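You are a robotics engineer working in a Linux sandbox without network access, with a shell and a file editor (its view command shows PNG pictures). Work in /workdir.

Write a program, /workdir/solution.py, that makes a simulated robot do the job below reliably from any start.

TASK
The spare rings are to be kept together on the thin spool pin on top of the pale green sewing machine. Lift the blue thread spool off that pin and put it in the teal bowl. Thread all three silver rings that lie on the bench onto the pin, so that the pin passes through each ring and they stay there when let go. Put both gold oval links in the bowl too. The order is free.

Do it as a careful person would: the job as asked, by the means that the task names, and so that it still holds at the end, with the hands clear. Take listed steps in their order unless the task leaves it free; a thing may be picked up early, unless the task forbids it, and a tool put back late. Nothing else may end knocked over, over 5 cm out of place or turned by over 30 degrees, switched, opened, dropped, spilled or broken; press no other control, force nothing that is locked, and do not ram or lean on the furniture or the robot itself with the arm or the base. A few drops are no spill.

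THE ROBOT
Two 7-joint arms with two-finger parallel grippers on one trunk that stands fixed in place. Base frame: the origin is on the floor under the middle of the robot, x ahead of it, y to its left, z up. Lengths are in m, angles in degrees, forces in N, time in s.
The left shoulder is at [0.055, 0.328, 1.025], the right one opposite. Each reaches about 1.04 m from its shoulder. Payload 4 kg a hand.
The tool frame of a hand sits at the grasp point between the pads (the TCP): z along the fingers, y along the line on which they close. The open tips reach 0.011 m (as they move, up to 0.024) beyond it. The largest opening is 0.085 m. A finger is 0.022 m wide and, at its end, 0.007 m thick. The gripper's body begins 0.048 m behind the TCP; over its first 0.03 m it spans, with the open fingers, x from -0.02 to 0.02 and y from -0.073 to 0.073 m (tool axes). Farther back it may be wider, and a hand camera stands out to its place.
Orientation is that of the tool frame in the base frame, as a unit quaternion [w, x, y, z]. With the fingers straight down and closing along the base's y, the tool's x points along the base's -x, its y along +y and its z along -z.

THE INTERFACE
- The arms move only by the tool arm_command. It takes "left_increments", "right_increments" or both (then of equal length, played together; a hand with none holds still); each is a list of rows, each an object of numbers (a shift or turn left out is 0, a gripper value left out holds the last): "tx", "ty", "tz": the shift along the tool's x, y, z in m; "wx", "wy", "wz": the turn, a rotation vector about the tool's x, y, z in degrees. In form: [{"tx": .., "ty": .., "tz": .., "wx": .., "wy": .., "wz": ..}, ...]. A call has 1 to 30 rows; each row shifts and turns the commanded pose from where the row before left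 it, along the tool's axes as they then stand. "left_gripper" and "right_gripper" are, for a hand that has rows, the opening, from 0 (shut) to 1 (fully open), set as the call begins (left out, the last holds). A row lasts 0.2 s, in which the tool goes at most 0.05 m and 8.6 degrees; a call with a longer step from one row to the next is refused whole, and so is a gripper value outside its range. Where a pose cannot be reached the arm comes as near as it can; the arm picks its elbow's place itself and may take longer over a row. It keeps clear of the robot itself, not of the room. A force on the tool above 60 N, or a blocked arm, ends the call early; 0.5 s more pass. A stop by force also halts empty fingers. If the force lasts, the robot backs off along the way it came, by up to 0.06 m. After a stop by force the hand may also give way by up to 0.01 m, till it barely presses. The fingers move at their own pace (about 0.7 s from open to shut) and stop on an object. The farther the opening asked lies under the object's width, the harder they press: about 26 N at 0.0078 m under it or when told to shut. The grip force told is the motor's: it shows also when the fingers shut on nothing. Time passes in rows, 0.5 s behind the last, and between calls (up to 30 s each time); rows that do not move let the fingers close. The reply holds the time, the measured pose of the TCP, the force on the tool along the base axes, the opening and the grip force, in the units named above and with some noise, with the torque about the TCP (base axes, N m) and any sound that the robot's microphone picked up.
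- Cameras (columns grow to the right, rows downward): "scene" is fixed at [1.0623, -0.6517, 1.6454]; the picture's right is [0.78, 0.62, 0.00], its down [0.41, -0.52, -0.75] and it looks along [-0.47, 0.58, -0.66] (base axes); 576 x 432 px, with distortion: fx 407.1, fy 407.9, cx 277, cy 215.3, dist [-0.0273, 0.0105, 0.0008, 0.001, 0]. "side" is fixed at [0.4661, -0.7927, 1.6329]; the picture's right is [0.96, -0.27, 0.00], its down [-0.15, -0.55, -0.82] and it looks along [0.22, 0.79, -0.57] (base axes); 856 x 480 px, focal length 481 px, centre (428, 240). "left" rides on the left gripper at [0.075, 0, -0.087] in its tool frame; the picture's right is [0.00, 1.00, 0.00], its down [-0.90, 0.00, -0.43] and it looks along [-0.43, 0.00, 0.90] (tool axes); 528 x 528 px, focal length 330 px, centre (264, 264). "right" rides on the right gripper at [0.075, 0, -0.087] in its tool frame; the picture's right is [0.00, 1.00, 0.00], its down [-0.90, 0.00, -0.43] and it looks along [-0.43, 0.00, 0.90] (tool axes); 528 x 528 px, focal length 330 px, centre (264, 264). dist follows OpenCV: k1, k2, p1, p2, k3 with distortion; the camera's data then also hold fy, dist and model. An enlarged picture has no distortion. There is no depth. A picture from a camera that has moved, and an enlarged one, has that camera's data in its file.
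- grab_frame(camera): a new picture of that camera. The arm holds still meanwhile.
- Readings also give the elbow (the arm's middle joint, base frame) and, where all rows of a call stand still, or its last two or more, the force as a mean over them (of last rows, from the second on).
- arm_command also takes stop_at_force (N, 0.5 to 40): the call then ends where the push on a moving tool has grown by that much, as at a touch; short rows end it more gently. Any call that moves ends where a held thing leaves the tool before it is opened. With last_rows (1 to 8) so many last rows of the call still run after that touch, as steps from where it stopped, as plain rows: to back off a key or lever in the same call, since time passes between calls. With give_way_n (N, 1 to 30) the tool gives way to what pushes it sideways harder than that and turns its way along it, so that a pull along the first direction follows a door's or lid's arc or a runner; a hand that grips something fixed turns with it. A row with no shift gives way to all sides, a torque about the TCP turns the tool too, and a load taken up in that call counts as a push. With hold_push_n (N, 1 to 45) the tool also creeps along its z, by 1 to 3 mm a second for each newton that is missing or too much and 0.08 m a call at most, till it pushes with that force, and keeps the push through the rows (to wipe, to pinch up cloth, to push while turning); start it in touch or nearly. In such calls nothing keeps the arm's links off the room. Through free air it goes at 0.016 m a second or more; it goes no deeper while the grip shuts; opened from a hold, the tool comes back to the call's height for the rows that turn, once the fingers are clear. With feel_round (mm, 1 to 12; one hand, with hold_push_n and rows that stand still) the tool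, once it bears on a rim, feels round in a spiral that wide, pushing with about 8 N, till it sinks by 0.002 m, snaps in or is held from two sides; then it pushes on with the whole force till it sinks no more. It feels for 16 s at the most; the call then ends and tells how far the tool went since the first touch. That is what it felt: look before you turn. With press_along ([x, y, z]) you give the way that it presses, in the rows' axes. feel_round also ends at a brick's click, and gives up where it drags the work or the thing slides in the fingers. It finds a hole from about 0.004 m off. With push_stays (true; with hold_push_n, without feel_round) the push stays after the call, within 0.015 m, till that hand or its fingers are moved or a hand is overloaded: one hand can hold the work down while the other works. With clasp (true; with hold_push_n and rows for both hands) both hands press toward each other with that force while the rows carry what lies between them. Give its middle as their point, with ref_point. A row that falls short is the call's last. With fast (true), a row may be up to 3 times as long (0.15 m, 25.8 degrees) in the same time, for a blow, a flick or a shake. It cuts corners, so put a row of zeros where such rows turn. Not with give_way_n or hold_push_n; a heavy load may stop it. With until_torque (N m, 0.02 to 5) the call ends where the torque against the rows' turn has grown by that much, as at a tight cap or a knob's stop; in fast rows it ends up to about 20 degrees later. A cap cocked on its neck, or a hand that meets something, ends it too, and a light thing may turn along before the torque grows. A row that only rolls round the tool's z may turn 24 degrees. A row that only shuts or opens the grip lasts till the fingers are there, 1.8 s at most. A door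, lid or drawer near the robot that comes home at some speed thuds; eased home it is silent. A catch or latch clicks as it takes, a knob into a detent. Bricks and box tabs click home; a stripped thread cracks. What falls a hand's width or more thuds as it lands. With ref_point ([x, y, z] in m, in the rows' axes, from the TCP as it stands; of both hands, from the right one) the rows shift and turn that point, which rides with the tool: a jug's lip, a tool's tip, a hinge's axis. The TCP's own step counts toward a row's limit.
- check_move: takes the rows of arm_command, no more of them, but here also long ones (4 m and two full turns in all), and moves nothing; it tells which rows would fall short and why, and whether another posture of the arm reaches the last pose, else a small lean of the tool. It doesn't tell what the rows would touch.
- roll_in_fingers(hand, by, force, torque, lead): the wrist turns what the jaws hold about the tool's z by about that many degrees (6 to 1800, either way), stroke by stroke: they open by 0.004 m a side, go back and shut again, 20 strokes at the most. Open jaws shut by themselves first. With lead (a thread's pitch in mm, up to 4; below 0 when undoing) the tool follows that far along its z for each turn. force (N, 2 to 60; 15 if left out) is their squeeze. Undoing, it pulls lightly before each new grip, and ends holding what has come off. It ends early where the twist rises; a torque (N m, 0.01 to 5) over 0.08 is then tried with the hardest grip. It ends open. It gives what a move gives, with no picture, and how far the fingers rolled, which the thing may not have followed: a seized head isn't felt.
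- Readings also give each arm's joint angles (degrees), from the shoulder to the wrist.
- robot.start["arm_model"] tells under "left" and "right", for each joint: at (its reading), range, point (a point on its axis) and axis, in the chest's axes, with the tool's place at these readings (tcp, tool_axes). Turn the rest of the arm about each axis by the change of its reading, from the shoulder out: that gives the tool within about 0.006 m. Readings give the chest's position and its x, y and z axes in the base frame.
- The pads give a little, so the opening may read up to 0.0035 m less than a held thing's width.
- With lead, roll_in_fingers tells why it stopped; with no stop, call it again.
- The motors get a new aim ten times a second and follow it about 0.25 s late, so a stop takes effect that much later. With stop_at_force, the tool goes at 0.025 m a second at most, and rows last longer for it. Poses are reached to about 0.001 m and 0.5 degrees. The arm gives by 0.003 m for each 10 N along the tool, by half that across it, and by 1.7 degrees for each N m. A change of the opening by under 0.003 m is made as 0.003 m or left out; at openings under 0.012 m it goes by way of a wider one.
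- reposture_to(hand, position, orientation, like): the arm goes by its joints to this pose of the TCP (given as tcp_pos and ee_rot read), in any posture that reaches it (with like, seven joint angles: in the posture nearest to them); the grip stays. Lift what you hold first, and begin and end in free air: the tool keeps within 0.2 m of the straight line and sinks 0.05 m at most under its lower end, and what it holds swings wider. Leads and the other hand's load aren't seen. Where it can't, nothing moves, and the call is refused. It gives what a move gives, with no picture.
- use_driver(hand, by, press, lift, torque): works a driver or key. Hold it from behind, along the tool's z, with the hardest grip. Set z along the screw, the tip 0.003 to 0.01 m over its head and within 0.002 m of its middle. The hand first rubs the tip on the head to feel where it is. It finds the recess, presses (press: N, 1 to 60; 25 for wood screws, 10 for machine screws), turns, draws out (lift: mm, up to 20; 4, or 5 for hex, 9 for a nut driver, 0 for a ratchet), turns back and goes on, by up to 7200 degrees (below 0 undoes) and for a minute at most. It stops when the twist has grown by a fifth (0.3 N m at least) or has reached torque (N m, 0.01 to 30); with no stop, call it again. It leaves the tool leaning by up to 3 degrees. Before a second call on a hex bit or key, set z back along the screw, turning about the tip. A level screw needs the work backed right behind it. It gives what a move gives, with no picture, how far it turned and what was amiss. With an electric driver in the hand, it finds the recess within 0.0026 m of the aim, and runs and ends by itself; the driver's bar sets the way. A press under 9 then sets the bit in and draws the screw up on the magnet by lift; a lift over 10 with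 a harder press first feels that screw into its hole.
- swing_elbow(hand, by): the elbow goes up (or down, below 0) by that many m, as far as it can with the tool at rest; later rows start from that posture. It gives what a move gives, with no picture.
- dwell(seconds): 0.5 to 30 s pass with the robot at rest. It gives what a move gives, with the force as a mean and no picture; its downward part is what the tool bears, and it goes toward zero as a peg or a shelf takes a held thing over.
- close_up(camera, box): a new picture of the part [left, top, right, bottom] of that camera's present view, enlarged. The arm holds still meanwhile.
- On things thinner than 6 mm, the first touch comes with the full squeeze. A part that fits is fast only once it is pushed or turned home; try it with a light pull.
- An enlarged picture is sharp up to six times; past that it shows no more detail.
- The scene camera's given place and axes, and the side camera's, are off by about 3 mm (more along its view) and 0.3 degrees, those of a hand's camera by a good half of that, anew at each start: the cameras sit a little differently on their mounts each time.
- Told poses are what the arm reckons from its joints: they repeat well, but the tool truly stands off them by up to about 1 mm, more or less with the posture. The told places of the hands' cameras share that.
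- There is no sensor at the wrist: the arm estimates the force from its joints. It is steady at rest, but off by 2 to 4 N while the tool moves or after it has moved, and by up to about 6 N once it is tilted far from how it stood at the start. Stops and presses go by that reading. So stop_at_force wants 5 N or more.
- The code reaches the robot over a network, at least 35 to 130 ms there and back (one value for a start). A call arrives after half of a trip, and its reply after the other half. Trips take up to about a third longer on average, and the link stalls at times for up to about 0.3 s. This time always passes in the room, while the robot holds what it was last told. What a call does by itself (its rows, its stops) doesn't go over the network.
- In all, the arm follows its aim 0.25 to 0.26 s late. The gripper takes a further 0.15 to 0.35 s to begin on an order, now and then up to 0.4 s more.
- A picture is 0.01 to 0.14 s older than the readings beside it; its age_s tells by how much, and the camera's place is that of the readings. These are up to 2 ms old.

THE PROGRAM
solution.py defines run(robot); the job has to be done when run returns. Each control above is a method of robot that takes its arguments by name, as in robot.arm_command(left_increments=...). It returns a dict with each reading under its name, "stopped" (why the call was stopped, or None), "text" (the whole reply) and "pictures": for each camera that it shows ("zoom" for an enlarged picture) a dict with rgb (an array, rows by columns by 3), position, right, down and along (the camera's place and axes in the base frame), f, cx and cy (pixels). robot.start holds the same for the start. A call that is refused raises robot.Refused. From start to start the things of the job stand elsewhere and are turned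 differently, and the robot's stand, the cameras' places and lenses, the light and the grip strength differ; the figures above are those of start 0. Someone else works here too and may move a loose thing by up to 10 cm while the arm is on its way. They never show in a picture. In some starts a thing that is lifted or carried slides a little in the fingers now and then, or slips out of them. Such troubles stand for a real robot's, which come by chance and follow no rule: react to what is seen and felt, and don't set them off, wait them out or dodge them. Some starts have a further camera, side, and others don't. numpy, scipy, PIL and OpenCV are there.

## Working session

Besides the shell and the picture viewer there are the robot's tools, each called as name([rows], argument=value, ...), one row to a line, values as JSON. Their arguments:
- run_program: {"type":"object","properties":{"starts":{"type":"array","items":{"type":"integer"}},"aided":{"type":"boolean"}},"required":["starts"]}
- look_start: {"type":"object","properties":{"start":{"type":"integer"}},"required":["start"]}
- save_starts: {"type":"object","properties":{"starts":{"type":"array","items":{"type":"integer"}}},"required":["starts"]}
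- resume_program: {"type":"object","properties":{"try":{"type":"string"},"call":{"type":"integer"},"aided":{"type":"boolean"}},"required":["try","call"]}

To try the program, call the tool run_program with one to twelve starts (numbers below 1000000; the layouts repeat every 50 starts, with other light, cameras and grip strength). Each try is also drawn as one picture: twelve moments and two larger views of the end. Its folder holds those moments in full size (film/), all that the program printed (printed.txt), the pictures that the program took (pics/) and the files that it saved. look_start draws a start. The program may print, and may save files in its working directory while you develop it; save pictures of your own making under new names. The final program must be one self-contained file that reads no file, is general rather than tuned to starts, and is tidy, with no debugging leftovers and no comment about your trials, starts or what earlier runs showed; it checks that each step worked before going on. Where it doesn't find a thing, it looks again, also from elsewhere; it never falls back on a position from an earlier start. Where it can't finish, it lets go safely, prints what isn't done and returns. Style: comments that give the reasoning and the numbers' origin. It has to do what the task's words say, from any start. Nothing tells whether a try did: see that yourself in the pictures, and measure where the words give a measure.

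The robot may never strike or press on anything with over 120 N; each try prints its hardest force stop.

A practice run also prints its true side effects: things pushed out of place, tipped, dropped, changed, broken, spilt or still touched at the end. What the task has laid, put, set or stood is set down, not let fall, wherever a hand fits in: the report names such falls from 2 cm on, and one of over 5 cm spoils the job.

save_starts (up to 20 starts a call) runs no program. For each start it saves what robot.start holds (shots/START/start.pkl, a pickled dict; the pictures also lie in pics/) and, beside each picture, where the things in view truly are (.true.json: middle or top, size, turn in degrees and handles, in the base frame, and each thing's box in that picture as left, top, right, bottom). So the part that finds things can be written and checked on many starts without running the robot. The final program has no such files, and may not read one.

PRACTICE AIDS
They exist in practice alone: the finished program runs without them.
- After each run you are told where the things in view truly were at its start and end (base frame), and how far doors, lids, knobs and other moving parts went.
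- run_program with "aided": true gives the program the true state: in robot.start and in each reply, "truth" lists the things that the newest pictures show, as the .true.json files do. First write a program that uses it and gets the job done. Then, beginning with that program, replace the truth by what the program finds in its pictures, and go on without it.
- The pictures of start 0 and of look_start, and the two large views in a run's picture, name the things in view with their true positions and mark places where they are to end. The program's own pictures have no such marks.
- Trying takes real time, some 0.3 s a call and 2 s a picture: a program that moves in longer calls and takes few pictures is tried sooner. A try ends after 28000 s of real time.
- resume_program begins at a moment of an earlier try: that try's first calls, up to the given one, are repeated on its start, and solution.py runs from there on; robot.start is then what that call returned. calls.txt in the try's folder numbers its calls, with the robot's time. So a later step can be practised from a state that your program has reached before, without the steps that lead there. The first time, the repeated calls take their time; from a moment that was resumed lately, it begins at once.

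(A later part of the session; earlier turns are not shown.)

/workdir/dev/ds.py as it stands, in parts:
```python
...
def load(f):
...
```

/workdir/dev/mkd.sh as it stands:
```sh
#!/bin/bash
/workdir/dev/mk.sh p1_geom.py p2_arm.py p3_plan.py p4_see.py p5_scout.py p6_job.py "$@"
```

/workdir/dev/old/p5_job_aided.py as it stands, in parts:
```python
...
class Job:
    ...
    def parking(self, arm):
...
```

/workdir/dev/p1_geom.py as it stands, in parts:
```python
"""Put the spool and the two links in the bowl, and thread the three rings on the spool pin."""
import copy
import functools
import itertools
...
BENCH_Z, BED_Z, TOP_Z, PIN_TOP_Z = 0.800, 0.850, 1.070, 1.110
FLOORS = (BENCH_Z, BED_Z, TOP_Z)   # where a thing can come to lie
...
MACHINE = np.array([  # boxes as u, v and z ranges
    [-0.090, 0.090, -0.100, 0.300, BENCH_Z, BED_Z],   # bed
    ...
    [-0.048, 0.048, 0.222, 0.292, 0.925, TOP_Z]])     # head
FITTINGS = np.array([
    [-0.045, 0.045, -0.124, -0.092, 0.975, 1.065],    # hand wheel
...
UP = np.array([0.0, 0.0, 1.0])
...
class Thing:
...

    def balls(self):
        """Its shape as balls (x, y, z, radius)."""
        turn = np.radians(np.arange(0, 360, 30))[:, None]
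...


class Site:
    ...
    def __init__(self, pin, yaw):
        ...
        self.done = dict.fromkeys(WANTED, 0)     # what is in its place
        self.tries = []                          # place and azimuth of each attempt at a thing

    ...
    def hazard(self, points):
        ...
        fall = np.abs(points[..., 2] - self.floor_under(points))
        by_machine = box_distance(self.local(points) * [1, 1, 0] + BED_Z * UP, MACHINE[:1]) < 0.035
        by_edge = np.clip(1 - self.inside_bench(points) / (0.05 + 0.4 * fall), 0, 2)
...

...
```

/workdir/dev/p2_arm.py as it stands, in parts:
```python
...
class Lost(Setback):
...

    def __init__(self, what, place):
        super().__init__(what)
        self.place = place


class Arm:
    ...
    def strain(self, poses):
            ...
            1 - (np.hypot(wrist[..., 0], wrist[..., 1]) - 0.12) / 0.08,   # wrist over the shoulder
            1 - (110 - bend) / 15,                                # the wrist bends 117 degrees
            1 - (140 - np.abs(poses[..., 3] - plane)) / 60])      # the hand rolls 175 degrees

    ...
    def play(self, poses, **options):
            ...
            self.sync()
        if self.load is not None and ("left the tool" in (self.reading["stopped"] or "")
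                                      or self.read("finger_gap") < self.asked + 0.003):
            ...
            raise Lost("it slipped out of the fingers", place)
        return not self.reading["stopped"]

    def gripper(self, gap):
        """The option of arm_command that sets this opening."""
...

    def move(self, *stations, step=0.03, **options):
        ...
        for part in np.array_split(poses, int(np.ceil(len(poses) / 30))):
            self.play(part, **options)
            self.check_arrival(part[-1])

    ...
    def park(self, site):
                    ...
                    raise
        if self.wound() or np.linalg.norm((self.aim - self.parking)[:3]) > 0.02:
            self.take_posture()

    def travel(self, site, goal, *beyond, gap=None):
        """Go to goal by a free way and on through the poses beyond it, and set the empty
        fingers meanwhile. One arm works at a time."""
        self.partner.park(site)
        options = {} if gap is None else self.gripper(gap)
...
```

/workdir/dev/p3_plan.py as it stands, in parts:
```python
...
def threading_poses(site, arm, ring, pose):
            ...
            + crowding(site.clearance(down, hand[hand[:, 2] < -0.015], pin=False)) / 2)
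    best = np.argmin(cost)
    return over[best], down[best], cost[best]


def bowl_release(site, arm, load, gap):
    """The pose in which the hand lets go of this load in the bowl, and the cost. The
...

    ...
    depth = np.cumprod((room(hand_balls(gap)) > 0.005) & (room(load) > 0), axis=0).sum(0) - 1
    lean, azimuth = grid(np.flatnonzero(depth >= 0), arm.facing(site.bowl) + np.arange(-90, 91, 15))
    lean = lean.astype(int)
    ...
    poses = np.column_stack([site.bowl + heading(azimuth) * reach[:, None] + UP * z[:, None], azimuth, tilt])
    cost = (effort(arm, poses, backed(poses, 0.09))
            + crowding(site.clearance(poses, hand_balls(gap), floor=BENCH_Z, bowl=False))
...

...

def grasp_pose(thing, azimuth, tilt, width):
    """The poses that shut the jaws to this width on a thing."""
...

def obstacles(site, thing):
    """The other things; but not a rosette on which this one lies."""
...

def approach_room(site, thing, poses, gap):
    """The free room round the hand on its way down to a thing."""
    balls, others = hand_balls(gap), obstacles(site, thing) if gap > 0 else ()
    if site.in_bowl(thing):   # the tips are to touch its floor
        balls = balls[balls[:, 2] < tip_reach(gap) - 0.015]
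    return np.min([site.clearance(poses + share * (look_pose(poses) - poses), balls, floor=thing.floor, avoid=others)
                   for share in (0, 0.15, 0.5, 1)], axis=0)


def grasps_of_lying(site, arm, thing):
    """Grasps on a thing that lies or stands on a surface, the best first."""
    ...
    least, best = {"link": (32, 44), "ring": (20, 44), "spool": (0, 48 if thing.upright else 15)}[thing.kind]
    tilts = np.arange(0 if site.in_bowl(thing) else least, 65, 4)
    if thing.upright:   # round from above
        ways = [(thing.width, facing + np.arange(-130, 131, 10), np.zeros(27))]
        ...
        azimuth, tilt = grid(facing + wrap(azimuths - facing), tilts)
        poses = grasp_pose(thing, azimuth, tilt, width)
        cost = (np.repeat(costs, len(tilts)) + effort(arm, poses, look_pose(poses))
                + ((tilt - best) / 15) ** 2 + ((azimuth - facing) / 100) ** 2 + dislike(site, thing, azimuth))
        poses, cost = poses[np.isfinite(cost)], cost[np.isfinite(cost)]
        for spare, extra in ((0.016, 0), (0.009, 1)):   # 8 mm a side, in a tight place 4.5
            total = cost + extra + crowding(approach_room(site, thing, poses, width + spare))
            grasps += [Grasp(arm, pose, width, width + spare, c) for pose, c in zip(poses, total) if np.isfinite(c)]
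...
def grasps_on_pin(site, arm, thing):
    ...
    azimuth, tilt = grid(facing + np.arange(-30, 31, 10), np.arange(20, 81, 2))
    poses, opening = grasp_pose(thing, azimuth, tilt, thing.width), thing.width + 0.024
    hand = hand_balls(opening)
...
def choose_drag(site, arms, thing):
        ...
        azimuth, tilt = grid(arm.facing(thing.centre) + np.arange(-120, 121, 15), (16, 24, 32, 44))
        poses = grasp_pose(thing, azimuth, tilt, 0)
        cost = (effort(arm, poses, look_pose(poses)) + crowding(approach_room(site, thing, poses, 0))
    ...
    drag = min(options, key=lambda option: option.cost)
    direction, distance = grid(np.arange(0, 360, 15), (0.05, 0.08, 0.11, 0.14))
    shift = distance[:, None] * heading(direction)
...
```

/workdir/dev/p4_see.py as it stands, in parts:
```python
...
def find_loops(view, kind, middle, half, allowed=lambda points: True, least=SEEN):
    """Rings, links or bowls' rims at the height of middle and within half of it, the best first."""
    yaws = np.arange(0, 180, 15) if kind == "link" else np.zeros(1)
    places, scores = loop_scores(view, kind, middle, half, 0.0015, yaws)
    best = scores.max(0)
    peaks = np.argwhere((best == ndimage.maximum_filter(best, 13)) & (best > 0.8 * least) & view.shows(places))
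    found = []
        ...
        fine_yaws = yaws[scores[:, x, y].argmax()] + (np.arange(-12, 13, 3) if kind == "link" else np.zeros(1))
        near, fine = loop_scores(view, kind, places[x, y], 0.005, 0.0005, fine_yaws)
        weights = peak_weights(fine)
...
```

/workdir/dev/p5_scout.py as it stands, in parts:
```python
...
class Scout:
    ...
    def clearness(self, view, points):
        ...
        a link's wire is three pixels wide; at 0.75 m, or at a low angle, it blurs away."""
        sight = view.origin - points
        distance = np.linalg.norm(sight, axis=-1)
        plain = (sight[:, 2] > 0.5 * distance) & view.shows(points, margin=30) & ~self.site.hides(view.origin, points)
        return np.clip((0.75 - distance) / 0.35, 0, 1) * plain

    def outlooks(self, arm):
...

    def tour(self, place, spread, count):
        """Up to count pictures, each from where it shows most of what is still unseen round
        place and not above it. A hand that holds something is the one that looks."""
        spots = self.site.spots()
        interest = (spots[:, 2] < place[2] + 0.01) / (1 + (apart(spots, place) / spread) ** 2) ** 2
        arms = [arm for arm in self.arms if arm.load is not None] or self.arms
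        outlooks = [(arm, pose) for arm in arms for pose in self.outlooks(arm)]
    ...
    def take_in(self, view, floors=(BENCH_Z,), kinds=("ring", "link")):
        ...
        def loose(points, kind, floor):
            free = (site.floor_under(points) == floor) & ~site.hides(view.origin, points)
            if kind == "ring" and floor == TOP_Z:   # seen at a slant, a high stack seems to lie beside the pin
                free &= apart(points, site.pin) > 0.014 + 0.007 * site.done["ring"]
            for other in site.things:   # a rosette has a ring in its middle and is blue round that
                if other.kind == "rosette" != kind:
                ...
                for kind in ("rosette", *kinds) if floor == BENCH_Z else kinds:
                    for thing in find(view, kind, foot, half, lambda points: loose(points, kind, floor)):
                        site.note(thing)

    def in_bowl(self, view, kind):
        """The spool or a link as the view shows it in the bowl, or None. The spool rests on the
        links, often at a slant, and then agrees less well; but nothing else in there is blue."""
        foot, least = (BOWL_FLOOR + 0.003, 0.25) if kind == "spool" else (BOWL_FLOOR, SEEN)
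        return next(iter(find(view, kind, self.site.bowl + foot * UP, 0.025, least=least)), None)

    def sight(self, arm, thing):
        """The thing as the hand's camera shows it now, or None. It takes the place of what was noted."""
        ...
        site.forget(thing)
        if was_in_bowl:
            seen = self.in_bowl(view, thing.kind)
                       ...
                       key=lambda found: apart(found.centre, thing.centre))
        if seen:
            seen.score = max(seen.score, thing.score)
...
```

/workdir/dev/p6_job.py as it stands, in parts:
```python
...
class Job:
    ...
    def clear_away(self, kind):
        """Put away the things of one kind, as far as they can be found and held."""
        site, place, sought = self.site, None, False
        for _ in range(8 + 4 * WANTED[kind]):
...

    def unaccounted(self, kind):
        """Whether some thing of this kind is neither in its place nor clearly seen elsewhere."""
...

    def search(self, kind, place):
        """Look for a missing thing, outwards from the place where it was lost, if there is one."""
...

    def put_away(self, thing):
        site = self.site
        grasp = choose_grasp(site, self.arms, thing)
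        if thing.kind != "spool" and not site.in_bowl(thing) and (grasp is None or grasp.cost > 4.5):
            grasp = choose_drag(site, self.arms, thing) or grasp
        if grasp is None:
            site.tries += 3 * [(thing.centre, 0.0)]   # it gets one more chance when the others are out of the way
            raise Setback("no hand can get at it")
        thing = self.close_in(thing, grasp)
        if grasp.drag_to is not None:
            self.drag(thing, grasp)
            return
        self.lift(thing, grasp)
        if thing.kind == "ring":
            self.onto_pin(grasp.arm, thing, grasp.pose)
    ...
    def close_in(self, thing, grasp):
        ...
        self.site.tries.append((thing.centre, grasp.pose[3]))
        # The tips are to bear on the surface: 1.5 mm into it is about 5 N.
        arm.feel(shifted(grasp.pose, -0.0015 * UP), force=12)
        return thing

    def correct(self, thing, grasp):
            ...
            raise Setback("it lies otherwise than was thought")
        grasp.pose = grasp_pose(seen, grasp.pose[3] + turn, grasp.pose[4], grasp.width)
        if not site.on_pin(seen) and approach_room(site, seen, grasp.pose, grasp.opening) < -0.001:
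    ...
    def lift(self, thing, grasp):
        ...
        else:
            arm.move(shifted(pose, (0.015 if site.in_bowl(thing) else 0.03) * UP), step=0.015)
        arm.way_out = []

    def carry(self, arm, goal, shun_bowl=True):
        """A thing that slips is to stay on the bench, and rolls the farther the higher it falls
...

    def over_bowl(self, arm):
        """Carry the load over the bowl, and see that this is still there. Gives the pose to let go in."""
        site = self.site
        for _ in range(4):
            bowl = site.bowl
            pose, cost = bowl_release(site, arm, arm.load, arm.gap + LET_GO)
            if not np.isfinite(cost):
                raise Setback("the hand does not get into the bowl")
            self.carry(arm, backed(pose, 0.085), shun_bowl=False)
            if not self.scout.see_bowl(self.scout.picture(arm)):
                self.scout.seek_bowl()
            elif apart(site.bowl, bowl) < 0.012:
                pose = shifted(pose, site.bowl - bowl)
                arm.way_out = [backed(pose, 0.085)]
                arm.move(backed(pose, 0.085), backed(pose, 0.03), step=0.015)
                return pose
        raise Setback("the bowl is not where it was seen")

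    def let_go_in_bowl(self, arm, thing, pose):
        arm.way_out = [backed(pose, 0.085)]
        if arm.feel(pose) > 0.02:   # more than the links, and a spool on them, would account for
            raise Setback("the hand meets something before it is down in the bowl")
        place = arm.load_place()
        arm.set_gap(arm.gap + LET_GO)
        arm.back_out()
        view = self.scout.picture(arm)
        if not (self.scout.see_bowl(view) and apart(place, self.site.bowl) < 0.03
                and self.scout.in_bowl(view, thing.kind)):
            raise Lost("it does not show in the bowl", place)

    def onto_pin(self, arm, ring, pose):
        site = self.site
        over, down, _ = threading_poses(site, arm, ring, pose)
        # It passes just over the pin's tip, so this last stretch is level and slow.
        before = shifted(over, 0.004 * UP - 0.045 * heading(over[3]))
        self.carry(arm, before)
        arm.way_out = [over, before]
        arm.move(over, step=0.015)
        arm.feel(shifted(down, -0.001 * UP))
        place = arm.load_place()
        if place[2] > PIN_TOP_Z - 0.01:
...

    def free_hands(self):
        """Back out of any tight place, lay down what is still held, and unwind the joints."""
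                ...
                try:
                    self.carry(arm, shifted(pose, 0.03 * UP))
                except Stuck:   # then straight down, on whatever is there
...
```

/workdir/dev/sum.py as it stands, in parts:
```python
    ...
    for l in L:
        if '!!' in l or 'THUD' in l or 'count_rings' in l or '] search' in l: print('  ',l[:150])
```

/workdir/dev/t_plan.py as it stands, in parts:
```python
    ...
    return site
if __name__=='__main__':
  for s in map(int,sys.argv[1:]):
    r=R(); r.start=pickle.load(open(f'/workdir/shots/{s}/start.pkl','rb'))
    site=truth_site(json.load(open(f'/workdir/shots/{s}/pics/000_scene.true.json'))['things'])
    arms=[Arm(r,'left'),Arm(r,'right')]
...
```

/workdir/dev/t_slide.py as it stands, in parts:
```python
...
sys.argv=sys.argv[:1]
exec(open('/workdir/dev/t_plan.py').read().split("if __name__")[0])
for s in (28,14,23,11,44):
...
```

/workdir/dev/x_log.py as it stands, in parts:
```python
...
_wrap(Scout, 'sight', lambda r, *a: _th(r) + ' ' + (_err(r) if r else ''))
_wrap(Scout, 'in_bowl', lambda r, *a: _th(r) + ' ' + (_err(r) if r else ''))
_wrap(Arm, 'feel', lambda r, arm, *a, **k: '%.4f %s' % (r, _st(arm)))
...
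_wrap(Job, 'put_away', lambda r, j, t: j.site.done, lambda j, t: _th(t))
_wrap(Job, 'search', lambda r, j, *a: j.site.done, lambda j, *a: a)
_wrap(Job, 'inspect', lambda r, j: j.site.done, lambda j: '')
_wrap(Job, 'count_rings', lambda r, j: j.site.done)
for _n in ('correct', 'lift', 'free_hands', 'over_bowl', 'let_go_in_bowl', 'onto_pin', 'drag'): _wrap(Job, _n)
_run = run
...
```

```bash
cd /workdir/dev; python3 - <<'EOF'
def sub(f, *pairs):
    s=open(f).read()
    for a,b in pairs:
        assert s.count(a)==1,(f,a,s.count(a))
        s=s.replace(a,b)
    open(f,'w').write(s)
import inspect; open('ed.py','w').write('''def sub(f, *pairs):
    s=open(f).read()
    for a,b in pairs:
        if isinstance(a, tuple):
            i=s.index(a[0]); j=s.index(a[1], i); s=s[:i]+b+s[j:]; continue
        assert s.count(a)==1,(f,a,s.count(a))
        s=s.replace(a,b)
    open(f,'w').write(s)
''')
from ed import sub
sub('p2_arm.py',
('''    def __init__(self, what, place):
        super().__init__(what)
        self.place = place
''','''    def __init__(self, what, place, silent=False):
        super().__init__(what)
        self.place = place
        self.silent = silent   # it fell without a thud, so by less than a hand's width
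'''),
('''            1 - (110 - bend) / 15,  ''','''            1 - (75 + np.sign(self.shoulder[1]) * plane) / 20,    # forearm across the chest
            1 - (110 - bend) / 15,  '''),
(('''        if self.load is not None and ("left the tool"''','''        return not self.reading["stopped"]'''),
'''        if self.load is not None and (self.told_loss() or self.read("finger_gap") < self.asked + 0.003):
            place, heard, self.load = self.load_place(), self.reading["text"], None
            heard += self.robot.dwell(seconds=1)["text"]   # till it has landed
            raise Lost("it slipped out of the fingers", place, silent="thud" not in heard)
'''),
('''    def gripper(self, gap):''','''    def told_loss(self):
        return "left the tool" in (self.reading["stopped"] or "")

    def gripper(self, gap):'''),
('''            self.play(part, **options)
            self.check_arrival''','''            if not self.play(part, **options) and self.told_loss():   # late news of a loss that is known
                self.play(part)
            self.check_arrival'''),
('''        if self.wound() or np.linalg.norm((self.aim - self.parking)[:3]) > 0.02:
            self.take_posture()
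''','''        if self.wound() or np.linalg.norm((self.aim - self.parking)[:3]) > 0.02:
            try:
                self.take_posture()
            except Stuck:   # a wrist that has flipped over swings less wide from a straighter pose
                self.move(pose_for(self.parking[:3] + 0.12 * heading(self.parking[3]), self.parking[3], 50))
                self.take_posture()
'''))
sub('p3_plan.py',
('''def bowl_release(site, arm, load, gap):''','''def beside_bowl(site, load, azimuth):
    """Where the hand stops to look at the bowl, so that a load that slips there does not fall in."""
    return pose_for(site.bowl - 0.105 * heading(azimuth) + 0.10 * UP, azimuth, 28, load[:, :3].mean(0))


def bowl_release(site, arm, load, gap):'''),
(('''    cost = (effort(arm, poses, backed(poses, 0.09))''','''    best = np.argmin(cost)
    return poses[best], cost[best]'''),
'''    beside, hand = beside_bowl(site, load, azimuth), hand_balls(gap)
    room = np.min([site.clearance(poses, hand, floor=BENCH_Z, bowl=False),
                   site.clearance(beside, np.vstack([hand, load]), bowl=False) - 0.01], axis=0)
    cost = (effort(arm, poses, beside) + crowding(room) + site.hazard(beside[:, :3]) / 4
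            + ((height[depth[lean]] - BOWL_FLOOR) / 0.02) ** 2 + (tilt / 40) ** 2
            + ((azimuth - arm.facing(site.bowl)) / 90) ** 2)
'''),
(('def grasp_pose(thing, azimuth, tilt, width):','def obstacles('),
'''def grasp_pose(site, thing, azimuth, tilt, width):
    """The poses that shut the jaws to this width on a thing."""
    if thing.kind == "spool":   # a little above its middle, so that the tips clear what it rests on
        return pose_for(thing.centre + 0.005 * UP, azimuth, tilt, (0, 0, 0.010))
    # Upright fingers only catch the upper slope of a thin wire and squeeze it out.
    # Leaning, with the corners of the tips on the surface, they get at its widest part.
    # In the bowl they take it farther ahead, which lets the hand lean 6 degrees more.
    ahead = 0.009 if width and site.in_bowl(thing) else 0.0015
    corner = thing.centre - thing.half_height * UP + ahead * heading(azimuth)
    return pose_for(corner, azimuth, tilt, (-0.011, 0, tip_reach(width)))


'''),
(('def approach_room(','def grasps_of_lying('),
'''def approach_room(site, thing, poses, gap):
    """The free room round the hand on its way down to a thing."""
    balls, others, give = hand_balls(gap), obstacles(site, thing) if gap > 0 else (), 0
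    if site.in_bowl(thing):   # the tips are to touch its floor, and it gives way to the knuckles
        balls, give = balls[balls[:, 2] < tip_reach(gap) - 0.015], 0.002
    way = [poses + share * (look_pose(poses) - poses) for share in (0, 0.15, 0.5, 1)]
    return give + np.min([site.clearance(part, balls, floor=thing.floor, avoid=others) for part in way], axis=0)


'''),
('''    tilts = np.arange(0 if site.in_bowl(thing) else least, 65, 4)
''','''    spares = (0.016, 0.009)   # the jaws come 8 mm a side wider than the thing, in a tight place 4.5
    if site.in_bowl(thing):
        least, spares = min(least, 12), (0.006,)
    tilts = np.arange(least, 65, 4)
'''),
('''        poses = grasp_pose(thing, azimuth, tilt, width)
        cost = (np.repeat''','''        poses = grasp_pose(site, thing, azimuth, tilt, width)
        cost = (np.repeat'''),
('''        for spare, extra in ((0.016, 0), (0.009, 1)):   # 8 mm a side, in a tight place 4.5
''','''        for extra, spare in enumerate(spares):
'''),
("poses, opening = grasp_pose(thing,","poses, opening = grasp_pose(site, thing,"),
("        poses = grasp_pose(thing, azimuth, tilt, 0)","        poses = grasp_pose(site, thing, azimuth, tilt, 0)"),
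('''    direction, distance = grid(np.arange(0, 360, 15)''','''    if site.in_bowl(thing):   # there, to the middle
        drag.drag_to = shifted(drag.pose, (site.bowl - thing.centre) * [1, 1, 0])
        return drag if np.isfinite(drag.cost) else None
    direction, distance = grid(np.arange(0, 360, 15)'''),
)
sub('p4_see.py',
(('''    best = scores.max(0)
    peaks =''','''        near, fine = loop_scores'''),
'''    peaks = (scores == ndimage.maximum_filter(scores, (5, 13, 13), mode=("wrap", "nearest", "nearest")))
    peaks = np.argwhere(peaks & (scores > 0.8 * least) & view.shows(places))
    found = []
    for turn, x, y in sorted(peaks, key=lambda peak: -scores[tuple(peak)]):
        rough = Thing(kind, places[x, y], heading(yaws[turn]) if kind == "link" else UP)
        if not allowed(rough.centre) or any(rough.unlike(thing) < 0.012 for thing in found):
            continue
        fine_yaws = yaws[turn] + (np.arange(-12, 13, 3) if kind == "link" else np.zeros(1))
'''),
("yaws = np.arange(0, 180, 15) if","yaws = np.arange(0.0, 180, 15) if"))
sub('p1_geom.py',
('''    def balls(self):
        """Its shape''','''    def unlike(self, other):
        """About how far its ends lie from those of another."""
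        return apart(self.centre, other.centre) + LINK_A * np.linalg.norm(np.cross(self.axis, other.axis))

    def balls(self):
        """Its shape'''),
('''        self.tries = [] ''','''        self.first_link = None                   # as it was seen in the bowl
        self.tries = [] '''))
EOF
grep -n "NMS\|first_link" p*.py
```

```text
p1_geom.py:217:        self.first_link = None                   # as it was seen in the bowl
```

```bash
cd /workdir/dev; python3 - <<'EOF'
from ed import sub
sub('p5_scout.py',
('''    def tour(self, place, spread, count):
        """Up to count pictures, each from where it shows most of what is still unseen round
        place and not above it. A hand that holds something is the one that looks."""
        spots = self.site.spots()
        interest = (spots[:, 2] < place[2] + 0.01) / (1 + (apart(spots, place) / spread) ** 2) ** 2
''','''    def tour(self, place, spread, count, depth=1.0):
        """Up to count pictures, each from where it shows most of what is still unseen round
        place and down to depth under it. A hand that holds something is the one that looks."""
        spots = self.site.spots()
        under = (spots[:, 2] < place[2] + 0.01) & (spots[:, 2] > place[2] - depth)
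        interest = under / (1 + (apart(spots, place) / spread) ** 2) ** 2
'''),
('''            if kind == "ring" and floor == TOP_Z:   # seen at a slant, a high stack seems to lie beside the pin
                free &= apart(points, site.pin) > 0.014 + 0.007 * site.done["ring"]
''','''            sight = view.origin - points
            for level in range(site.done["ring"] + 1) if kind == "ring" and floor == TOP_Z else ():
                # Seen at a slant, a ring high on the stack seems to lie beside the pin.
                free &= apart(points + sight / sight[..., 2:] * 2 * RING_WIRE * level, site.pin) > 0.016
'''),
('''                    for thing in find(view, kind, foot, half, lambda points: loose(points, kind, floor)):
''','''                    for thing in find(view, kind, foot, half, lambda points: loose(points, kind, floor))[::-1]:
'''),
(('''    def in_bowl(self, view, kind):''','''    def sight('''),
'''    def in_bowl(self, view, kind):
        """The things of a kind that the view shows in the bowl. The spool rests on the links,
        often at a slant, and then agrees less well; but nothing else in there is blue."""
        foot, least = (BOWL_FLOOR + 0.003, 0.25) if kind == "spool" else (BOWL_FLOOR, SEEN)
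        return find(view, kind, self.site.bowl + foot * UP, 0.025, least=least)

'''),
(('''        if was_in_bowl:''','''        if seen:'''),
'''        foot = thing.centre - thing.half_height * UP
        found = self.in_bowl(view, thing.kind) if was_in_bowl else find(view, thing.kind, foot, 0.025)
        seen = min(found, key=thing.unlike, default=None)
'''))
sub('p6_job.py',
(('''        site, place, sought = self.site, None, False''','''    def unaccounted('''),
'''        site, loss, sought = self.site, None, False
        for _ in range(8 + 4 * WANTED[kind]):
            try:
                self.free_hands()
                if site.bowl is None:
                    self.scout.seek_bowl()
                if self.unaccounted(kind) and not sought:
                    self.search(kind, loss)
                loss, sought = None, True
                things = [thing for thing in site.things if thing.kind == kind and len(site.tried(thing)) < 6]
                if site.done[kind] == WANTED[kind] or not things:
                    return
                self.put_away(min(things, key=lambda thing: (thing.score < SURE, len(site.tried(thing)), -thing.score)))
            except Setback as setback:
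                print(f"{kind}: {setback}")
                loss, sought = setback if isinstance(setback, Lost) else loss, False

'''),
(('''    def search(self, kind, place):''','''    def put_away('''),
'''    def search(self, kind, loss):
        """Look for a missing thing, outwards from the place where it was lost, if there is one.
        In the bowl or on the pin it hides among its like, so these come after their surroundings."""
        scout, site = self.scout, self.site

        def found_on(tour):
            for view in tour:
                scout.take_in(view, FLOORS, {"ring", "link", kind})
                if not self.unaccounted(kind):
                    return True

        if loss is None:
            found_on(scout.tour(scout.before_machine(), 0.4, 8))
        elif kind == "ring" and loss.silent and loss.place[2] > TOP_Z and apart(loss.place, site.pin) < 0.04:
            if not found_on(scout.tour(loss.place, 0.05, 2, depth=0.1)):
                site.done[kind] += 1   # it stayed up there and does not lie beside the pin, so it is round it
        else:
            tour = scout.tour(loss.place, 0.1, 10)
            if not found_on(itertools.islice(tour, 2)) and not self.found_in_bowl(kind, loss.place):
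                found_on(tour)

    def found_in_bowl(self, kind, place):
        """Note a thing that fell into the bowl, so that it is taken up again like any other that fell."""
        site, tips = self.site, np.array([[0, 0, 0.03, 0.004]])
        if apart(place, site.bowl) > BOWL_R + 0.05 or place[2] < BENCH_Z + 0.005:
            return False
        arm, pose, _ = min(((arm, *bowl_release(site, arm, tips, 0.04)) for arm in self.arms), key=lambda way: way[2])
        arm.travel(site, backed(pose, 0.085), gap=0.04)
        view = self.scout.picture(arm)
        self.scout.see_bowl(view)
        for thing in self.scout.in_bowl(view, kind):
            if kind != "link" or site.first_link is None or thing.unlike(site.first_link) > 0.005:
                thing.score = SURE
                site.note(thing)
                return True
        return False

'''),
(('''        grasp = choose_grasp(site, self.arms, thing)
        if thing.kind''','''        thing = self.close_in(thing, grasp)'''),
'''        grasp = choose_grasp(site, self.arms, thing)
        if thing.kind != "spool" and (grasp is None or (grasp.cost > 4.5 and not site.in_bowl(thing))):
            grasp = choose_drag(site, self.arms, thing) or grasp
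        if thing.kind != "ring" and site.in_bowl(thing) and (grasp is None or len(site.tried(thing)) >= 5):
            print(f"{thing.kind}: it stays in the bowl as it fell, and is not set down by hand")
            site.forget(thing)
            site.done[thing.kind] += 1
            return
        if grasp is None:
            site.tries += 3 * [(thing.centre, 0.0)]   # it gets one more chance when the others are out of the way
            raise Setback("no hand can get at it")
'''),
('''        # The tips are to bear on the surface: 1.5 mm into it is about 5 N.
        arm.feel(shifted(grasp.pose, -0.0015 * UP), force=12)
''','''        # The tips are to bear on the surface, with 5 N. In the bowl, which the knuckles may
        # have to nudge aside, it is 15 N. The arm gives by 0.3 mm for each newton.
        push = 15 if self.site.in_bowl(thing) and thing.kind != "spool" and grasp.width else 5
        arm.feel(shifted(grasp.pose, -0.0003 * push * UP), force=push + 7)
'''),
("grasp.pose = grasp_pose(seen,","grasp.pose = grasp_pose(site, seen,"),
('''            arm.move(shifted(pose, (0.015 if site.in_bowl(thing) else 0.03) * UP), step=0.015)
''','''            arm.move(backed(pose, 0.02) if site.in_bowl(thing) else shifted(pose, 0.03 * UP), step=0.015)
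'''),
(('''    def carry(self, arm, goal''','''    def free_hands('''),
'''    def over_bowl(self, arm):
        """Carry the load to the bowl, see that this is still there, and go in over its rim.
        Gives the pose to let go in."""
        site = self.site
        for _ in range(4):
            bowl = site.bowl
            pose, cost = bowl_release(site, arm, arm.load, arm.gap + LET_GO)
            if not np.isfinite(cost):
                raise Setback("the hand does not get into the bowl")
            arm.travel(site, beside_bowl(site, arm.load, pose[3]))
            if not self.scout.see_bowl(self.scout.picture(arm)):
                self.scout.seek_bowl()
            elif apart(site.bowl, bowl) < 0.012:
                pose, balls = shifted(pose, site.bowl - bowl), arm.balls()
                sunk = BENCH_Z + BOWL_H - (to_base(pose, balls[:, :3])[:, 2] - balls[:, 3]).min()
                above = backed(pose, (sunk + 0.008) / np.cos(np.radians(pose[4])))
                arm.way_out = [backed(pose, 0.085)]
                arm.move(above, backed(pose, 0.022))
                return pose
        raise Setback("the bowl is not where it was seen")

    def let_go_in_bowl(self, arm, thing, pose):
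        site, arm.way_out = self.site, [backed(pose, 0.085)]
        with contextlib.suppress(Lost):   # from this low, it may as well slip out
            if arm.feel(pose) > 0.018:    # more than the links would account for
                raise Setback("the hand meets something before it is down in the bowl")
        arm.set_gap(thing.width + LET_GO)
        arm.back_out()
        view = self.scout.picture(arm)
        inside = self.scout.see_bowl(view) and apart(pose[:3], site.bowl) < 0.04 and self.scout.in_bowl(view, thing.kind)
        if not inside:
            raise Lost("it does not show in the bowl", pose[:3])
        if thing.kind == "link" and site.done["link"] == 0:
            site.first_link = inside[0]

    def onto_pin(self, arm, ring, pose):
        site = self.site
        over, down, _ = threading_poses(site, arm, ring, pose)
        # It passes just over the pin's tip, so the last stretch is level.
        before, near = (shifted(over, 0.004 * UP - back * heading(over[3])) for back in (0.045, 0.022))
        arm.travel(site, before, near, over)
        arm.way_out = [over, before]
        with contextlib.suppress(Lost):   # from here on, it may as well slide down the pin
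            if arm.feel(shifted(down, -0.001 * UP)) > (over - down)[2] - 0.015:
                raise Setback("it does not pass over the pin")
        arm.set_gap(ring.width + 0.014)
        clear = shifted(arm.aim, 0.006 * UP)
        arm.way_out = [clear, shifted(backed(clear, 0.06), 0.03 * UP)]
        arm.back_out()
        top = site.pin + (TOP_Z + 2 * RING_WIRE * site.done["ring"]) * UP
        if not any(map(site.on_pin, find(self.scout.picture(arm), "ring", top, 0.02))):
            raise Lost("it does not show round the pin", top)

'''),
("self.carry(arm, shifted(pose, 0.03 * UP))","arm.travel(self.site, shifted(pose, 0.03 * UP))"),
)
sub('p1_geom.py',("import copy\n","import contextlib\nimport copy\n"))
sub('x_log.py',("_wrap(Job, 'count_rings', lambda r, j: j.site.done)\n","_wrap(Job, 'found_in_bowl', lambda r, j, *a: r)\n"),
("_wrap(Scout, 'in_bowl', lambda r, *a: _th(r) + ' ' + (_err(r) if r else ''))","_wrap(Scout, 'in_bowl', lambda r, *a: ' | '.join(_th(t) + ' ' + _err(t) for t in r))"),
("lambda j, *a: a)","lambda j, k, l: (k, l and (l.place, l.silent)))"))
EOF
cat > t_route.py <<'EOF'
import sys,json,pickle,time
exec(open('/workdir/dev/t_plan.py').read().split("if __name__")[0])
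for s in map(int,sys.argv[1:]):
    r=R(); r.start=pickle.load(open(f'/workdir/shots/{s}/start.pkl','rb'))
    site=truth_site(json.load(open(f'/workdir/shots/{s}/pics/000_scene.true.json'))['things'])
    arms=[Arm(r,'left'),Arm(r,'right')]
    print('start',s,'bowl',site.local(site.bowl)[:2])
    for t in sorted(site.things,key=lambda t:list(WANTED).index(t.kind)):
        t0=time.time(); g=choose_grasp(site,arms,t); t1=time.time()-t0
        if g is None: print(s,t.kind,t.centre,'NONE'); site.forget(t); continue
        a=g.arm; a.aim=a.parking; a.load=None; a.gap=g.opening
        t0=time.time(); n0=len(a.route(site,look_pose(g.pose))); t2=time.time()-t0
        site.forget(t); a.load=held_balls(t,g.pose); a.gap=g.width
        a.aim=shifted(g.pose,(SPOOL_LIFT if t.kind=='spool' else 0.03)*UP)
        if t.kind=='ring':
            over=threading_poses(site,a,t,g.pose)[0]; goal=shifted(over, 0.004 * UP - 0.045 * heading(over[3])); x=''
        else:
            p,c=bowl_release(site,a,a.load,g.width+LET_GO); goal=beside_bowl(site,a.load,p[3]); x='az %.0f tilt %.0f c %.1f'%(p[3]-site.yaw,p[4],c)
        t0=time.time()
        try: w=[a.aim]+a.route(site,goal)
        except Stuck as e: print(s,t.kind,'STUCK',time.time()-t0); a.load=None; continue
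        t3=time.time()-t0
        P=np.vstack([between(p,q,0.005,5) for p,q in zip(w,w[1:])]); L=to_base(P,a.load[:,:3].mean(0)[None])[:,0]
        d=np.linalg.norm(np.diff(L,axis=0),axis=1)
        print(' ',t.kind,a.hand[0],'%.1f %.1f(%d) %.1fs len %.2f haz %.2f'%(t1,t2,n0,t3,d.sum(),site.hazard(L[1:])@d),' '.join('(%d,%d,%d|%d,%d)'%(*(100*site.local(to_base(p,a.load[:,:3].mean(0)[None])[0])).round(),p[3]-site.yaw,p[4]) for p in w),x,flush=True)
        a.load=None
EOF
./mkd.sh x_log.py; python3 t_route.py 7 12 23 14
```

```text
start 7 bowl [-0.185  0.079]
  link r 2.4 0.0(1) 0.5s len 0.20 haz 0.29 (-35,-11,83|4,40) (-31,0,83|4,40) (-31,0,83|32,28) (-27,2,90|32,28) az 33 tilt 15 c 1.1
  link r 3.3 0.0(1) 0.5s len 0.18 haz 0.19 (-31,18,83|66,44) (-31,10,83|66,44) (-27,2,90|32,28) az 33 tilt 15 c 1.2
  spool l 7.2 0.0(1) 1.2s len 0.69 haz 2.74 (0,0,114|-21,66) (-5,0,117|-21,66) (-13,0,114|-21,66) (-22,-10,90|-21,66) (-22,-10,90|-36,28) (-31,10,90|-36,28) (-27,14,90|-36,28) az -36 tilt 5 c 1.9
  ring l 0.6 0.0(1) 0.6s len 0.59 haz 2.08 (-35,-23,83|-49,48) (-22,-10,83|-49,48) (-22,-10,83|-21,56) (-13,0,112|-21,56) (-4,2,112|-21,56) 
  ring r 0.2 0.0(1) 0.6s len 0.47 haz 1.83 (0,-19,83|9,48) (0,-19,83|21,56) (-4,-19,112|21,56) (-4,-2,112|21,56) 
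  ring l 0.7 0.0(1) 0.5s len 0.42 haz 1.91 (-27,-6,83|-35,48) (-27,-6,83|-21,56) (-13,0,112|-21,56) (-4,2,112|-21,56) 
start 12 bowl [-0.294  0.331]
  link l 3.7 0.0(1) 0.5s len 0.47 haz 0.50 (-35,-10,83|-30,40) (-31,-10,83|-30,40) (-22,20,83|75,28) (-32,23,90|75,28) az 75 tilt 15 c 2.6
  link l 3.7 0.0(1) 0.4s len 0.12 haz 0.24 (-34,16,83|26,40) (-31,20,83|26,40) (-31,20,83|75,28) (-32,23,90|75,28) az 75 tilt 15 c 2.6
  spool l 6.8 0.0(1) 1.0s len 0.59 haz 2.46 (0,0,114|-21,60) (-5,0,117|-21,60) (-13,0,114|-21,60) (-22,10,90|-21,60) (-22,10,90|75,28) (-32,23,90|75,28) az 75 tilt 0 c 3.4
  ring l 0.6 0.0(1) 0.4s len 0.42 haz 1.90 (-25,-8,83|-35,48) (-25,-8,83|-21,56) (-13,0,112|-21,56) (-4,2,112|-21,56) 
  ring r 0.2 0.0(1) 1.1s len 0.75 haz 2.02 (-5,-38,83|-3,48) (-22,-10,83|21,58) (-24,-2,100|21,58) (-4,-2,113|21,58) 
  ring r 0.5 0.0(1) 0.7s len 0.43 haz 1.78 (-12,-17,83|12,48) (-13,-10,88|21,58) (-13,0,113|21,58) (-4,-2,113|21,58) 
start 23 bowl [-0.221  0.257]
  link l 0.9 0.0(1) 0.5s len 0.31 haz 0.34 (-12,-5,83|-57,56) (-16,-5,83|-57,56) (-16,-5,83|55,28) (-28,17,90|55,28) az 55 tilt 15 c 1.9
  link l 1.2 0.0(1) 0.5s len 0.26 haz 0.25 (-32,0,83|-81,36) (-22,10,83|-81,36) (-22,10,83|55,28) (-28,17,90|55,28) az 55 tilt 10 c 1.5
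  spool l 6.8 0.0(1) 1.1s len 0.51 haz 2.26 (0,0,114|-25,26) (-5,0,117|-25,26) (-13,0,114|-25,26) (-22,10,90|-25,26) (-28,17,90|55,28) az 55 tilt 5 c 2.7
  ring l 0.3 0.0(1) 0.4s len 0.39 haz 1.85 (-13,12,83|20,44) (-13,12,88|-25,44) (-13,2,112|-25,44) (-4,2,112|-25,44) 
  ring l 0.3 0.0(1) 0.5s len 0.48 haz 1.95 (-8,-17,83|-1,48) (-13,-17,83|-25,48) (-13,-10,88|-25,48) (-13,0,112|-25,48) (-4,2,112|-25,48) 
  ring l 0.5 0.0(1) 0.6s len 0.53 haz 1.99 (-28,-21,83|-46,44) (-22,-10,83|-25,44) (-13,2,112|-25,44) (-4,2,112|-25,44) 
start 14 bowl [-0.277  0.301]
  link l 3.7 0.0(1) 0.4s len 0.37 haz 0.39 (-18,-12,83|-31,40) (-22,10,83|72,28) (-31,20,90|72,28) az 72 tilt 15 c 2.3
  link l 2.1 0.0(1) 0.5s len 0.12 haz 0.17 (-22,20,83|19,64) (-22,20,83|72,28) (-26,20,88|72,28) (-31,20,90|72,28) az 72 tilt 15 c 2.8
  spool l 5.1 0.0(1) 1.3s len 0.52 haz 3.00 (0,0,114|-20,68) (-5,0,117|-20,68) (-22,20,90|-20,68) (-22,20,90|72,28) (-31,20,90|72,28) az 72 tilt 0 c 3.2
  ring r 0.6 0.0(1) 0.5s len 0.38 haz 1.70 (-15,2,83|25,48) (-15,2,83|20,64) (-13,0,113|20,64) (-4,-2,113|20,64) 
  ring r 0.4 0.0(1) 0.6s len 0.47 haz 1.82 (-11,-20,83|9,48) (-13,-10,88|20,64) (-13,0,113|20,64) (-4,-2,113|20,64) 
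  ring r 0.7 0.0(1) 0.6s len 0.41 haz 1.75 (-29,2,83|30,48) (-29,2,83|20,64) (-24,-2,100|20,64) (-4,-2,113|20,64) 
```

```bash
cd /workdir/dev; python3 - <<'EOF'
from ed import sub
sub('p1_geom.py',
("box_distance(self.local(points) * [1, 1, 0] + BED_Z * UP, MACHINE[:1]) < 0.035","box_distance(self.local(points), OUTLINE) < 0.035"),
("FITTINGS = np.array([","OUTLINE = np.array([[-0.090, 0.090, -0.124, 0.300, 0, 2]])   # the room over it and its hand wheel\nFITTINGS = np.array(["))
sub('p3_plan.py',("arm.facing(site.bowl) + np.arange(-90, 91, 15))","arm.facing(site.bowl) + np.arange(-120, 121, 15))"))
EOF
cat > x_inj.py <<'EOF'

# ---- development only: open the fingers at chosen places, to practise the recovery
_J = {}
_put = Job.put_away
def _put2(job, thing):
    _J['job'], _J['kind'], _J['from_bowl'] = job, thing.kind, job.site.in_bowl(thing)
    return _put(job, thing)
Job.put_away = _put2
_play = Arm.play
def _play2(arm, poses, **o):
    if arm.load is not None and not _J['from_bowl']:
        site = _J['job'].site
        for rule in PLAN:
            kind, index, test = rule
            if kind != _J['kind'] or site.done[kind] != index: continue
            fine = np.vstack([between(a, b, 0.003, 5) for a, b in zip([arm.aim, *poses], poses)])
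            for p in fine:
                c = to_base(p, arm.load[:, :3]).mean(0)
                if test(site.local(c), apart(c, site.bowl)):
                    PLAN.remove(rule)
                    i = int(np.argmin(np.linalg.norm((np.array(poses) - p)[:, :3], axis=1)))
                    head = [*poses[:max(i - 1, 0)]]
                    _play(arm, head + list(between(head[-1] if head else arm.aim, p, 0.03, 6)))
                    place, asked = arm.load_place(), arm.asked
                    arm.load = None
                    _play(arm, [arm.aim], **arm.gripper(arm.gap + 0.012)); heard = arm.reading['text']
                    _play(arm, [arm.aim] * 3, **arm.gripper(asked)); heard += arm.reading['text']
                    LOG('INJECT', kind, index, site.local(place), 'thud' in heard)
                    raise Lost('injected drop', place, silent='thud' not in heard)
    return _play(arm, poses, **o)
Arm.play = _play2
INBOWL = lambda l, r: r < 0.025
TOP = lambda d: lambda l, r: l[2] > 1.1 and np.hypot(*l[:2]) < d
HIGH = lambda z: lambda l, r: l[2] > z
DOWN = lambda z: lambda l, r: l[2] < z
EOF
(cat x_inj.py; echo "PLAN = [('link', 0, INBOWL), ('link', 1, INBOWL), ('spool', 0, INBOWL), ('ring', 0, TOP(0.03)), ('ring', 1, TOP(0.008)), ('ring', 2, TOP(0.035))]") > /tmp/x.py; ./mkd.sh x_log.py /tmp/x.py; sed -i "s/'count_rings' in l/'INJECT' in l or 'found_in_bowl' in l/" sum.py
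```

```text
(no output)
```

run_program(starts=[13,5], aided=true)

```text
start 13: the program ran to its end; ended at 465 s after 205 calls; force stops 0; side effects: hook link was dropped, not set down; harness ring was let fall 5 cm into its place; hook link was let fall 6 cm into its place; picture: runs/021_start13/film.png
truly, at the start (base frame, m): thread spool middle [0.935, -0.05, 1.092], turned -90.0 degrees; bowl middle [0.729, 0.299, 0.831], turned -78.0 degrees; harness ring middle [0.587, -0.084, 0.803], turned 178.0 degrees; spool pin top [0.935, -0.05, 1.07], turned -90.0 degrees; harness ring middle [0.922, -0.297, 0.803], turned -96.0 degrees; harness ring middle [0.611, -0.178, 0.803], turned 57.0 degrees; hook link middle [0.704, -0.267, 0.802], turned 118.0 degrees; hook link middle [0.596, 0.189, 0.802], turned 36.0 degrees
truly, at the end (base frame, m): thread spool middle [0.735, 0.302, 0.828], turned -31.0 degrees; bowl middle [0.73, 0.296, 0.831], turned -81.0 degrees; harness ring middle [0.931, -0.05, 1.073], turned -167.0 degrees; spool pin top [0.935, -0.05, 1.07], turned -90.0 degrees; harness ring middle [0.932, -0.049, 1.084], turned -107.0 degrees; harness ring middle [0.943, -0.041, 1.078], turned -13.0 degrees; hook link middle [0.729, 0.294, 0.806], turned -123.0 degrees; hook link middle [0.73, 0.292, 0.811], turned 59.0 degrees
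truly, parts that move: sewing machine start button slides from 0 (shut) to 3 (open) mm: -0 at the start, -0 to -0 on the way, -0 at the end; sewing machine hand wheel turns from 0 (shut) to 360 (open) degrees: -0 at the start, -0 to -0 on the way, -0 at the end; ribbon drawer slides from 0 (shut) to 340 (open) mm: 0 at the start, 0 to 0 on the way, 0 at the end; presser foot lifter slides from 0 (shut) to 30 (open) mm: 0.3 at the start, 0.3 to 0.3 on the way, 0.3 at the end; hutch lamp switch turns from 0 (shut) to 50 (open) degrees: 50 at the start, 50 to 50 on the way, 50 at the end; bells drawer slides from 0 (shut) to 120 (open) mm: 0 at the start, 0 to 0 on the way, 0 at the end
link: injected drop
spool: injected drop
ring: it is not where it was seen
ring: injected drop
ring: injected drop
ring: injected drop
Done: spool and links in the bowl, rings on the pin.

start 5: the program ran to its end; ended at 486 s after 202 calls; force stops 0; side effects: harness ring on the floor; machine spool was dropped, not set down; hook link was dropped, not set down; thread spool was let fall 6 cm into its place; harness ring was let fall 4 cm into its place; hook link was let fall 6 cm into its place; picture: runs/021_start5/film.png
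truly, at the start (base frame, m): thread spool middle [0.885, 0.0, 1.092], turned -90.0 degrees; bowl middle [0.644, 0.336, 0.831], turned 128.0 degrees; harness ring middle [0.702, 0.118, 0.803], turned 173.0 degrees; spool pin top [0.885, 0.0, 1.07], turned -90.0 degrees; harness ring middle [0.741, -0.148, 0.803], turned 40.0 degrees; harness ring middle [0.536, -0.115, 0.803], turned -160.0 degrees; hook link middle [0.627, -0.204, 0.802], turned -108.0 degrees; hook link middle [0.699, 0.005, 0.802], turned 96.0 degrees
truly, at the end (base frame, m): thread spool middle [0.654, 0.34, 0.828], turned -41.0 degrees; bowl middle [0.651, 0.336, 0.831], turned 129.0 degrees; harness ring middle [0.208, 0.283, 0.003], turned -45.0 degrees; spool pin top [0.885, 0.0, 1.07], turned -90.0 degrees; harness ring middle [0.873, 0.001, 1.078], turned 57.0 degrees; harness ring middle [0.884, 0.0, 1.073], turned -138.0 degrees; hook link middle [0.648, 0.333, 0.806], turned 41.0 degrees; hook link middle [0.646, 0.332, 0.811], turned -130.0 degrees
truly, parts that move: sewing machine start button slides from 0 (shut) to 3 (open) mm: -0 at the start, -0 to -0 on the way, -0 at the end; sewing machine hand wheel turns from 0 (shut) to 360 (open) degrees: -0 at the start, -0 to -0 on the way, -0 at the end; ribbon drawer slides from 0 (shut) to 340 (open) mm: 0 at the start, 0 to 0 on the way, 0 at the end; presser foot lifter slides from 0 (shut) to 30 (open) mm: 0.3 at the start, 0.3 to 0.3 on the way, 0.3 at the end; bells drawer slides from 0 (shut) to 120 (open) mm: 0 at the start, 0 to 0 on the way, 0 at the end; felt drawer slides from 0 (shut) to 340 (open) mm: 0 at the start, 0 to 0 on the way, 0 at the end
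link: injected drop
spool: injected drop
ring: injected drop
ring: injected drop
Not done: 1 ring(s) not on the pin
```

```bash
cd /workdir; python3 dev/sum.py '021*' | cut -c1-150
```

```text
== 021_start5 [485.9 #202]      [ 0.8848, -0.0029, ,  -0.4 ,  0.77     [0.8863, 0.0004, ,  -0.0 ,  0.82 
   err 3.2 min score 0.74 q [116  89 109 127 156 112 158] drags 0 postures 6
   [ 84.5 #34] INJECT link 0 [-0.2492  0.3094  0.8812] False
   [ 84.5 #34] !! move Lost injected drop [0.6373 0.31   0.8812]
   [ 92.7 #37] search ('link', (array([0.6373, 0.31  , 0.8812]), True))
   [106.9 #43]  found_in_bowl True
   [195.1 #82] INJECT spool 0 [-0.2493  0.3121  0.8948] False
   [195.1 #82] !! move Lost injected drop [0.6353 0.313  0.8948]
   [203.4 #85] search ('spool', (array([0.6353, 0.313 , 0.8948]), True))
   [221.7 #91]  found_in_bowl True
   [261.2 #113]    THUD
   [262.8 #114]    THUD
   [262.8 #114] INJECT ring 0 [-0.0255  0.011   1.1243] True
   [262.8 #114] !! move Lost injected drop [0.859  0.0118 1.1243]
   [262.8 #114] search ('ring', (array([0.859 , 0.0118, 1.1243]), False))
   [270.0 #118]  found_in_bowl False
   [390.4 #163] INJECT ring 1 [-0.0058  0.0006  1.1208] False
   [390.4 #163] !! move Lost injected drop [0.8786 0.0014 1.1208]
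   [390.4 #163] search ('ring', (array([0.8786, 0.0014, 1.1208]), True))
   [417.0 #174] search ('ring', None)
== 021_start13 [459.6 #204]      [ 0.9301, -0.0451, ,  0.0 ,  0.71     [ 0.9402, -0.0455, ,  0.3 ,  0.79 
   err 3.7 min score 0.77 q [112  68  85 127 144 106 166] drags 0 postures 6
   [ 70.6 #24] search ('link', None)
   [142.7 #56] INJECT link 0 [-0.2209  0.3268  0.8803] False
   [142.7 #56] !! move Lost injected drop [0.7177 0.2802 0.8803]
   [150.9 #59] search ('link', (array([0.7177, 0.2802, 0.8803]), True))
   [171.5 #66]  found_in_bowl True
   [247.1 #105] INJECT spool 0 [-0.2207  0.3298  0.8934] False
   [247.1 #105] !! move Lost injected drop [0.7125 0.2805 0.8934]
   [255.7 #108] search ('spool', (array([0.7125, 0.2805, 0.8934]), True))
   [278.1 #115]  found_in_bowl True
   [303.7 #131] !! correct Lost it is not where it was seen [ 0.9241 -0.2951  0.803 ]
   [306.5 #132] search ('ring', (array([ 0.9241, -0.2951,  0.803 ]), False))
   [327.4 #143]    THUD
   [329.0 #144] INJECT ring 0 [-0.0262 -0.0088  1.1263] True
   [329.0 #144] !! move Lost injected drop [ 0.9086 -0.0572  1.1263]
   [329.0 #144] search ('ring', (array([ 0.9086, -0.0572,  1.1263]), False))
   [396.8 #170] INJECT ring 1 [-0.006  -0.001   1.1229] False
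   [396.8 #170] !! move Lost injected drop [ 0.9289 -0.0493  1.1229]
   [396.8 #170] search ('ring', (array([ 0.9289, -0.0493,  1.1229]), True))
   [419.4 #183]    THUD
   [421.0 #184] INJECT ring 2 [-0.0305 -0.0113  1.1257] True
   [421.0 #184] !! move Lost injected drop [ 0.9044 -0.0597  1.1257]
   [421.0 #184] search ('ring', (array([ 0.9044, -0.0597,  1.1257]), False))
```

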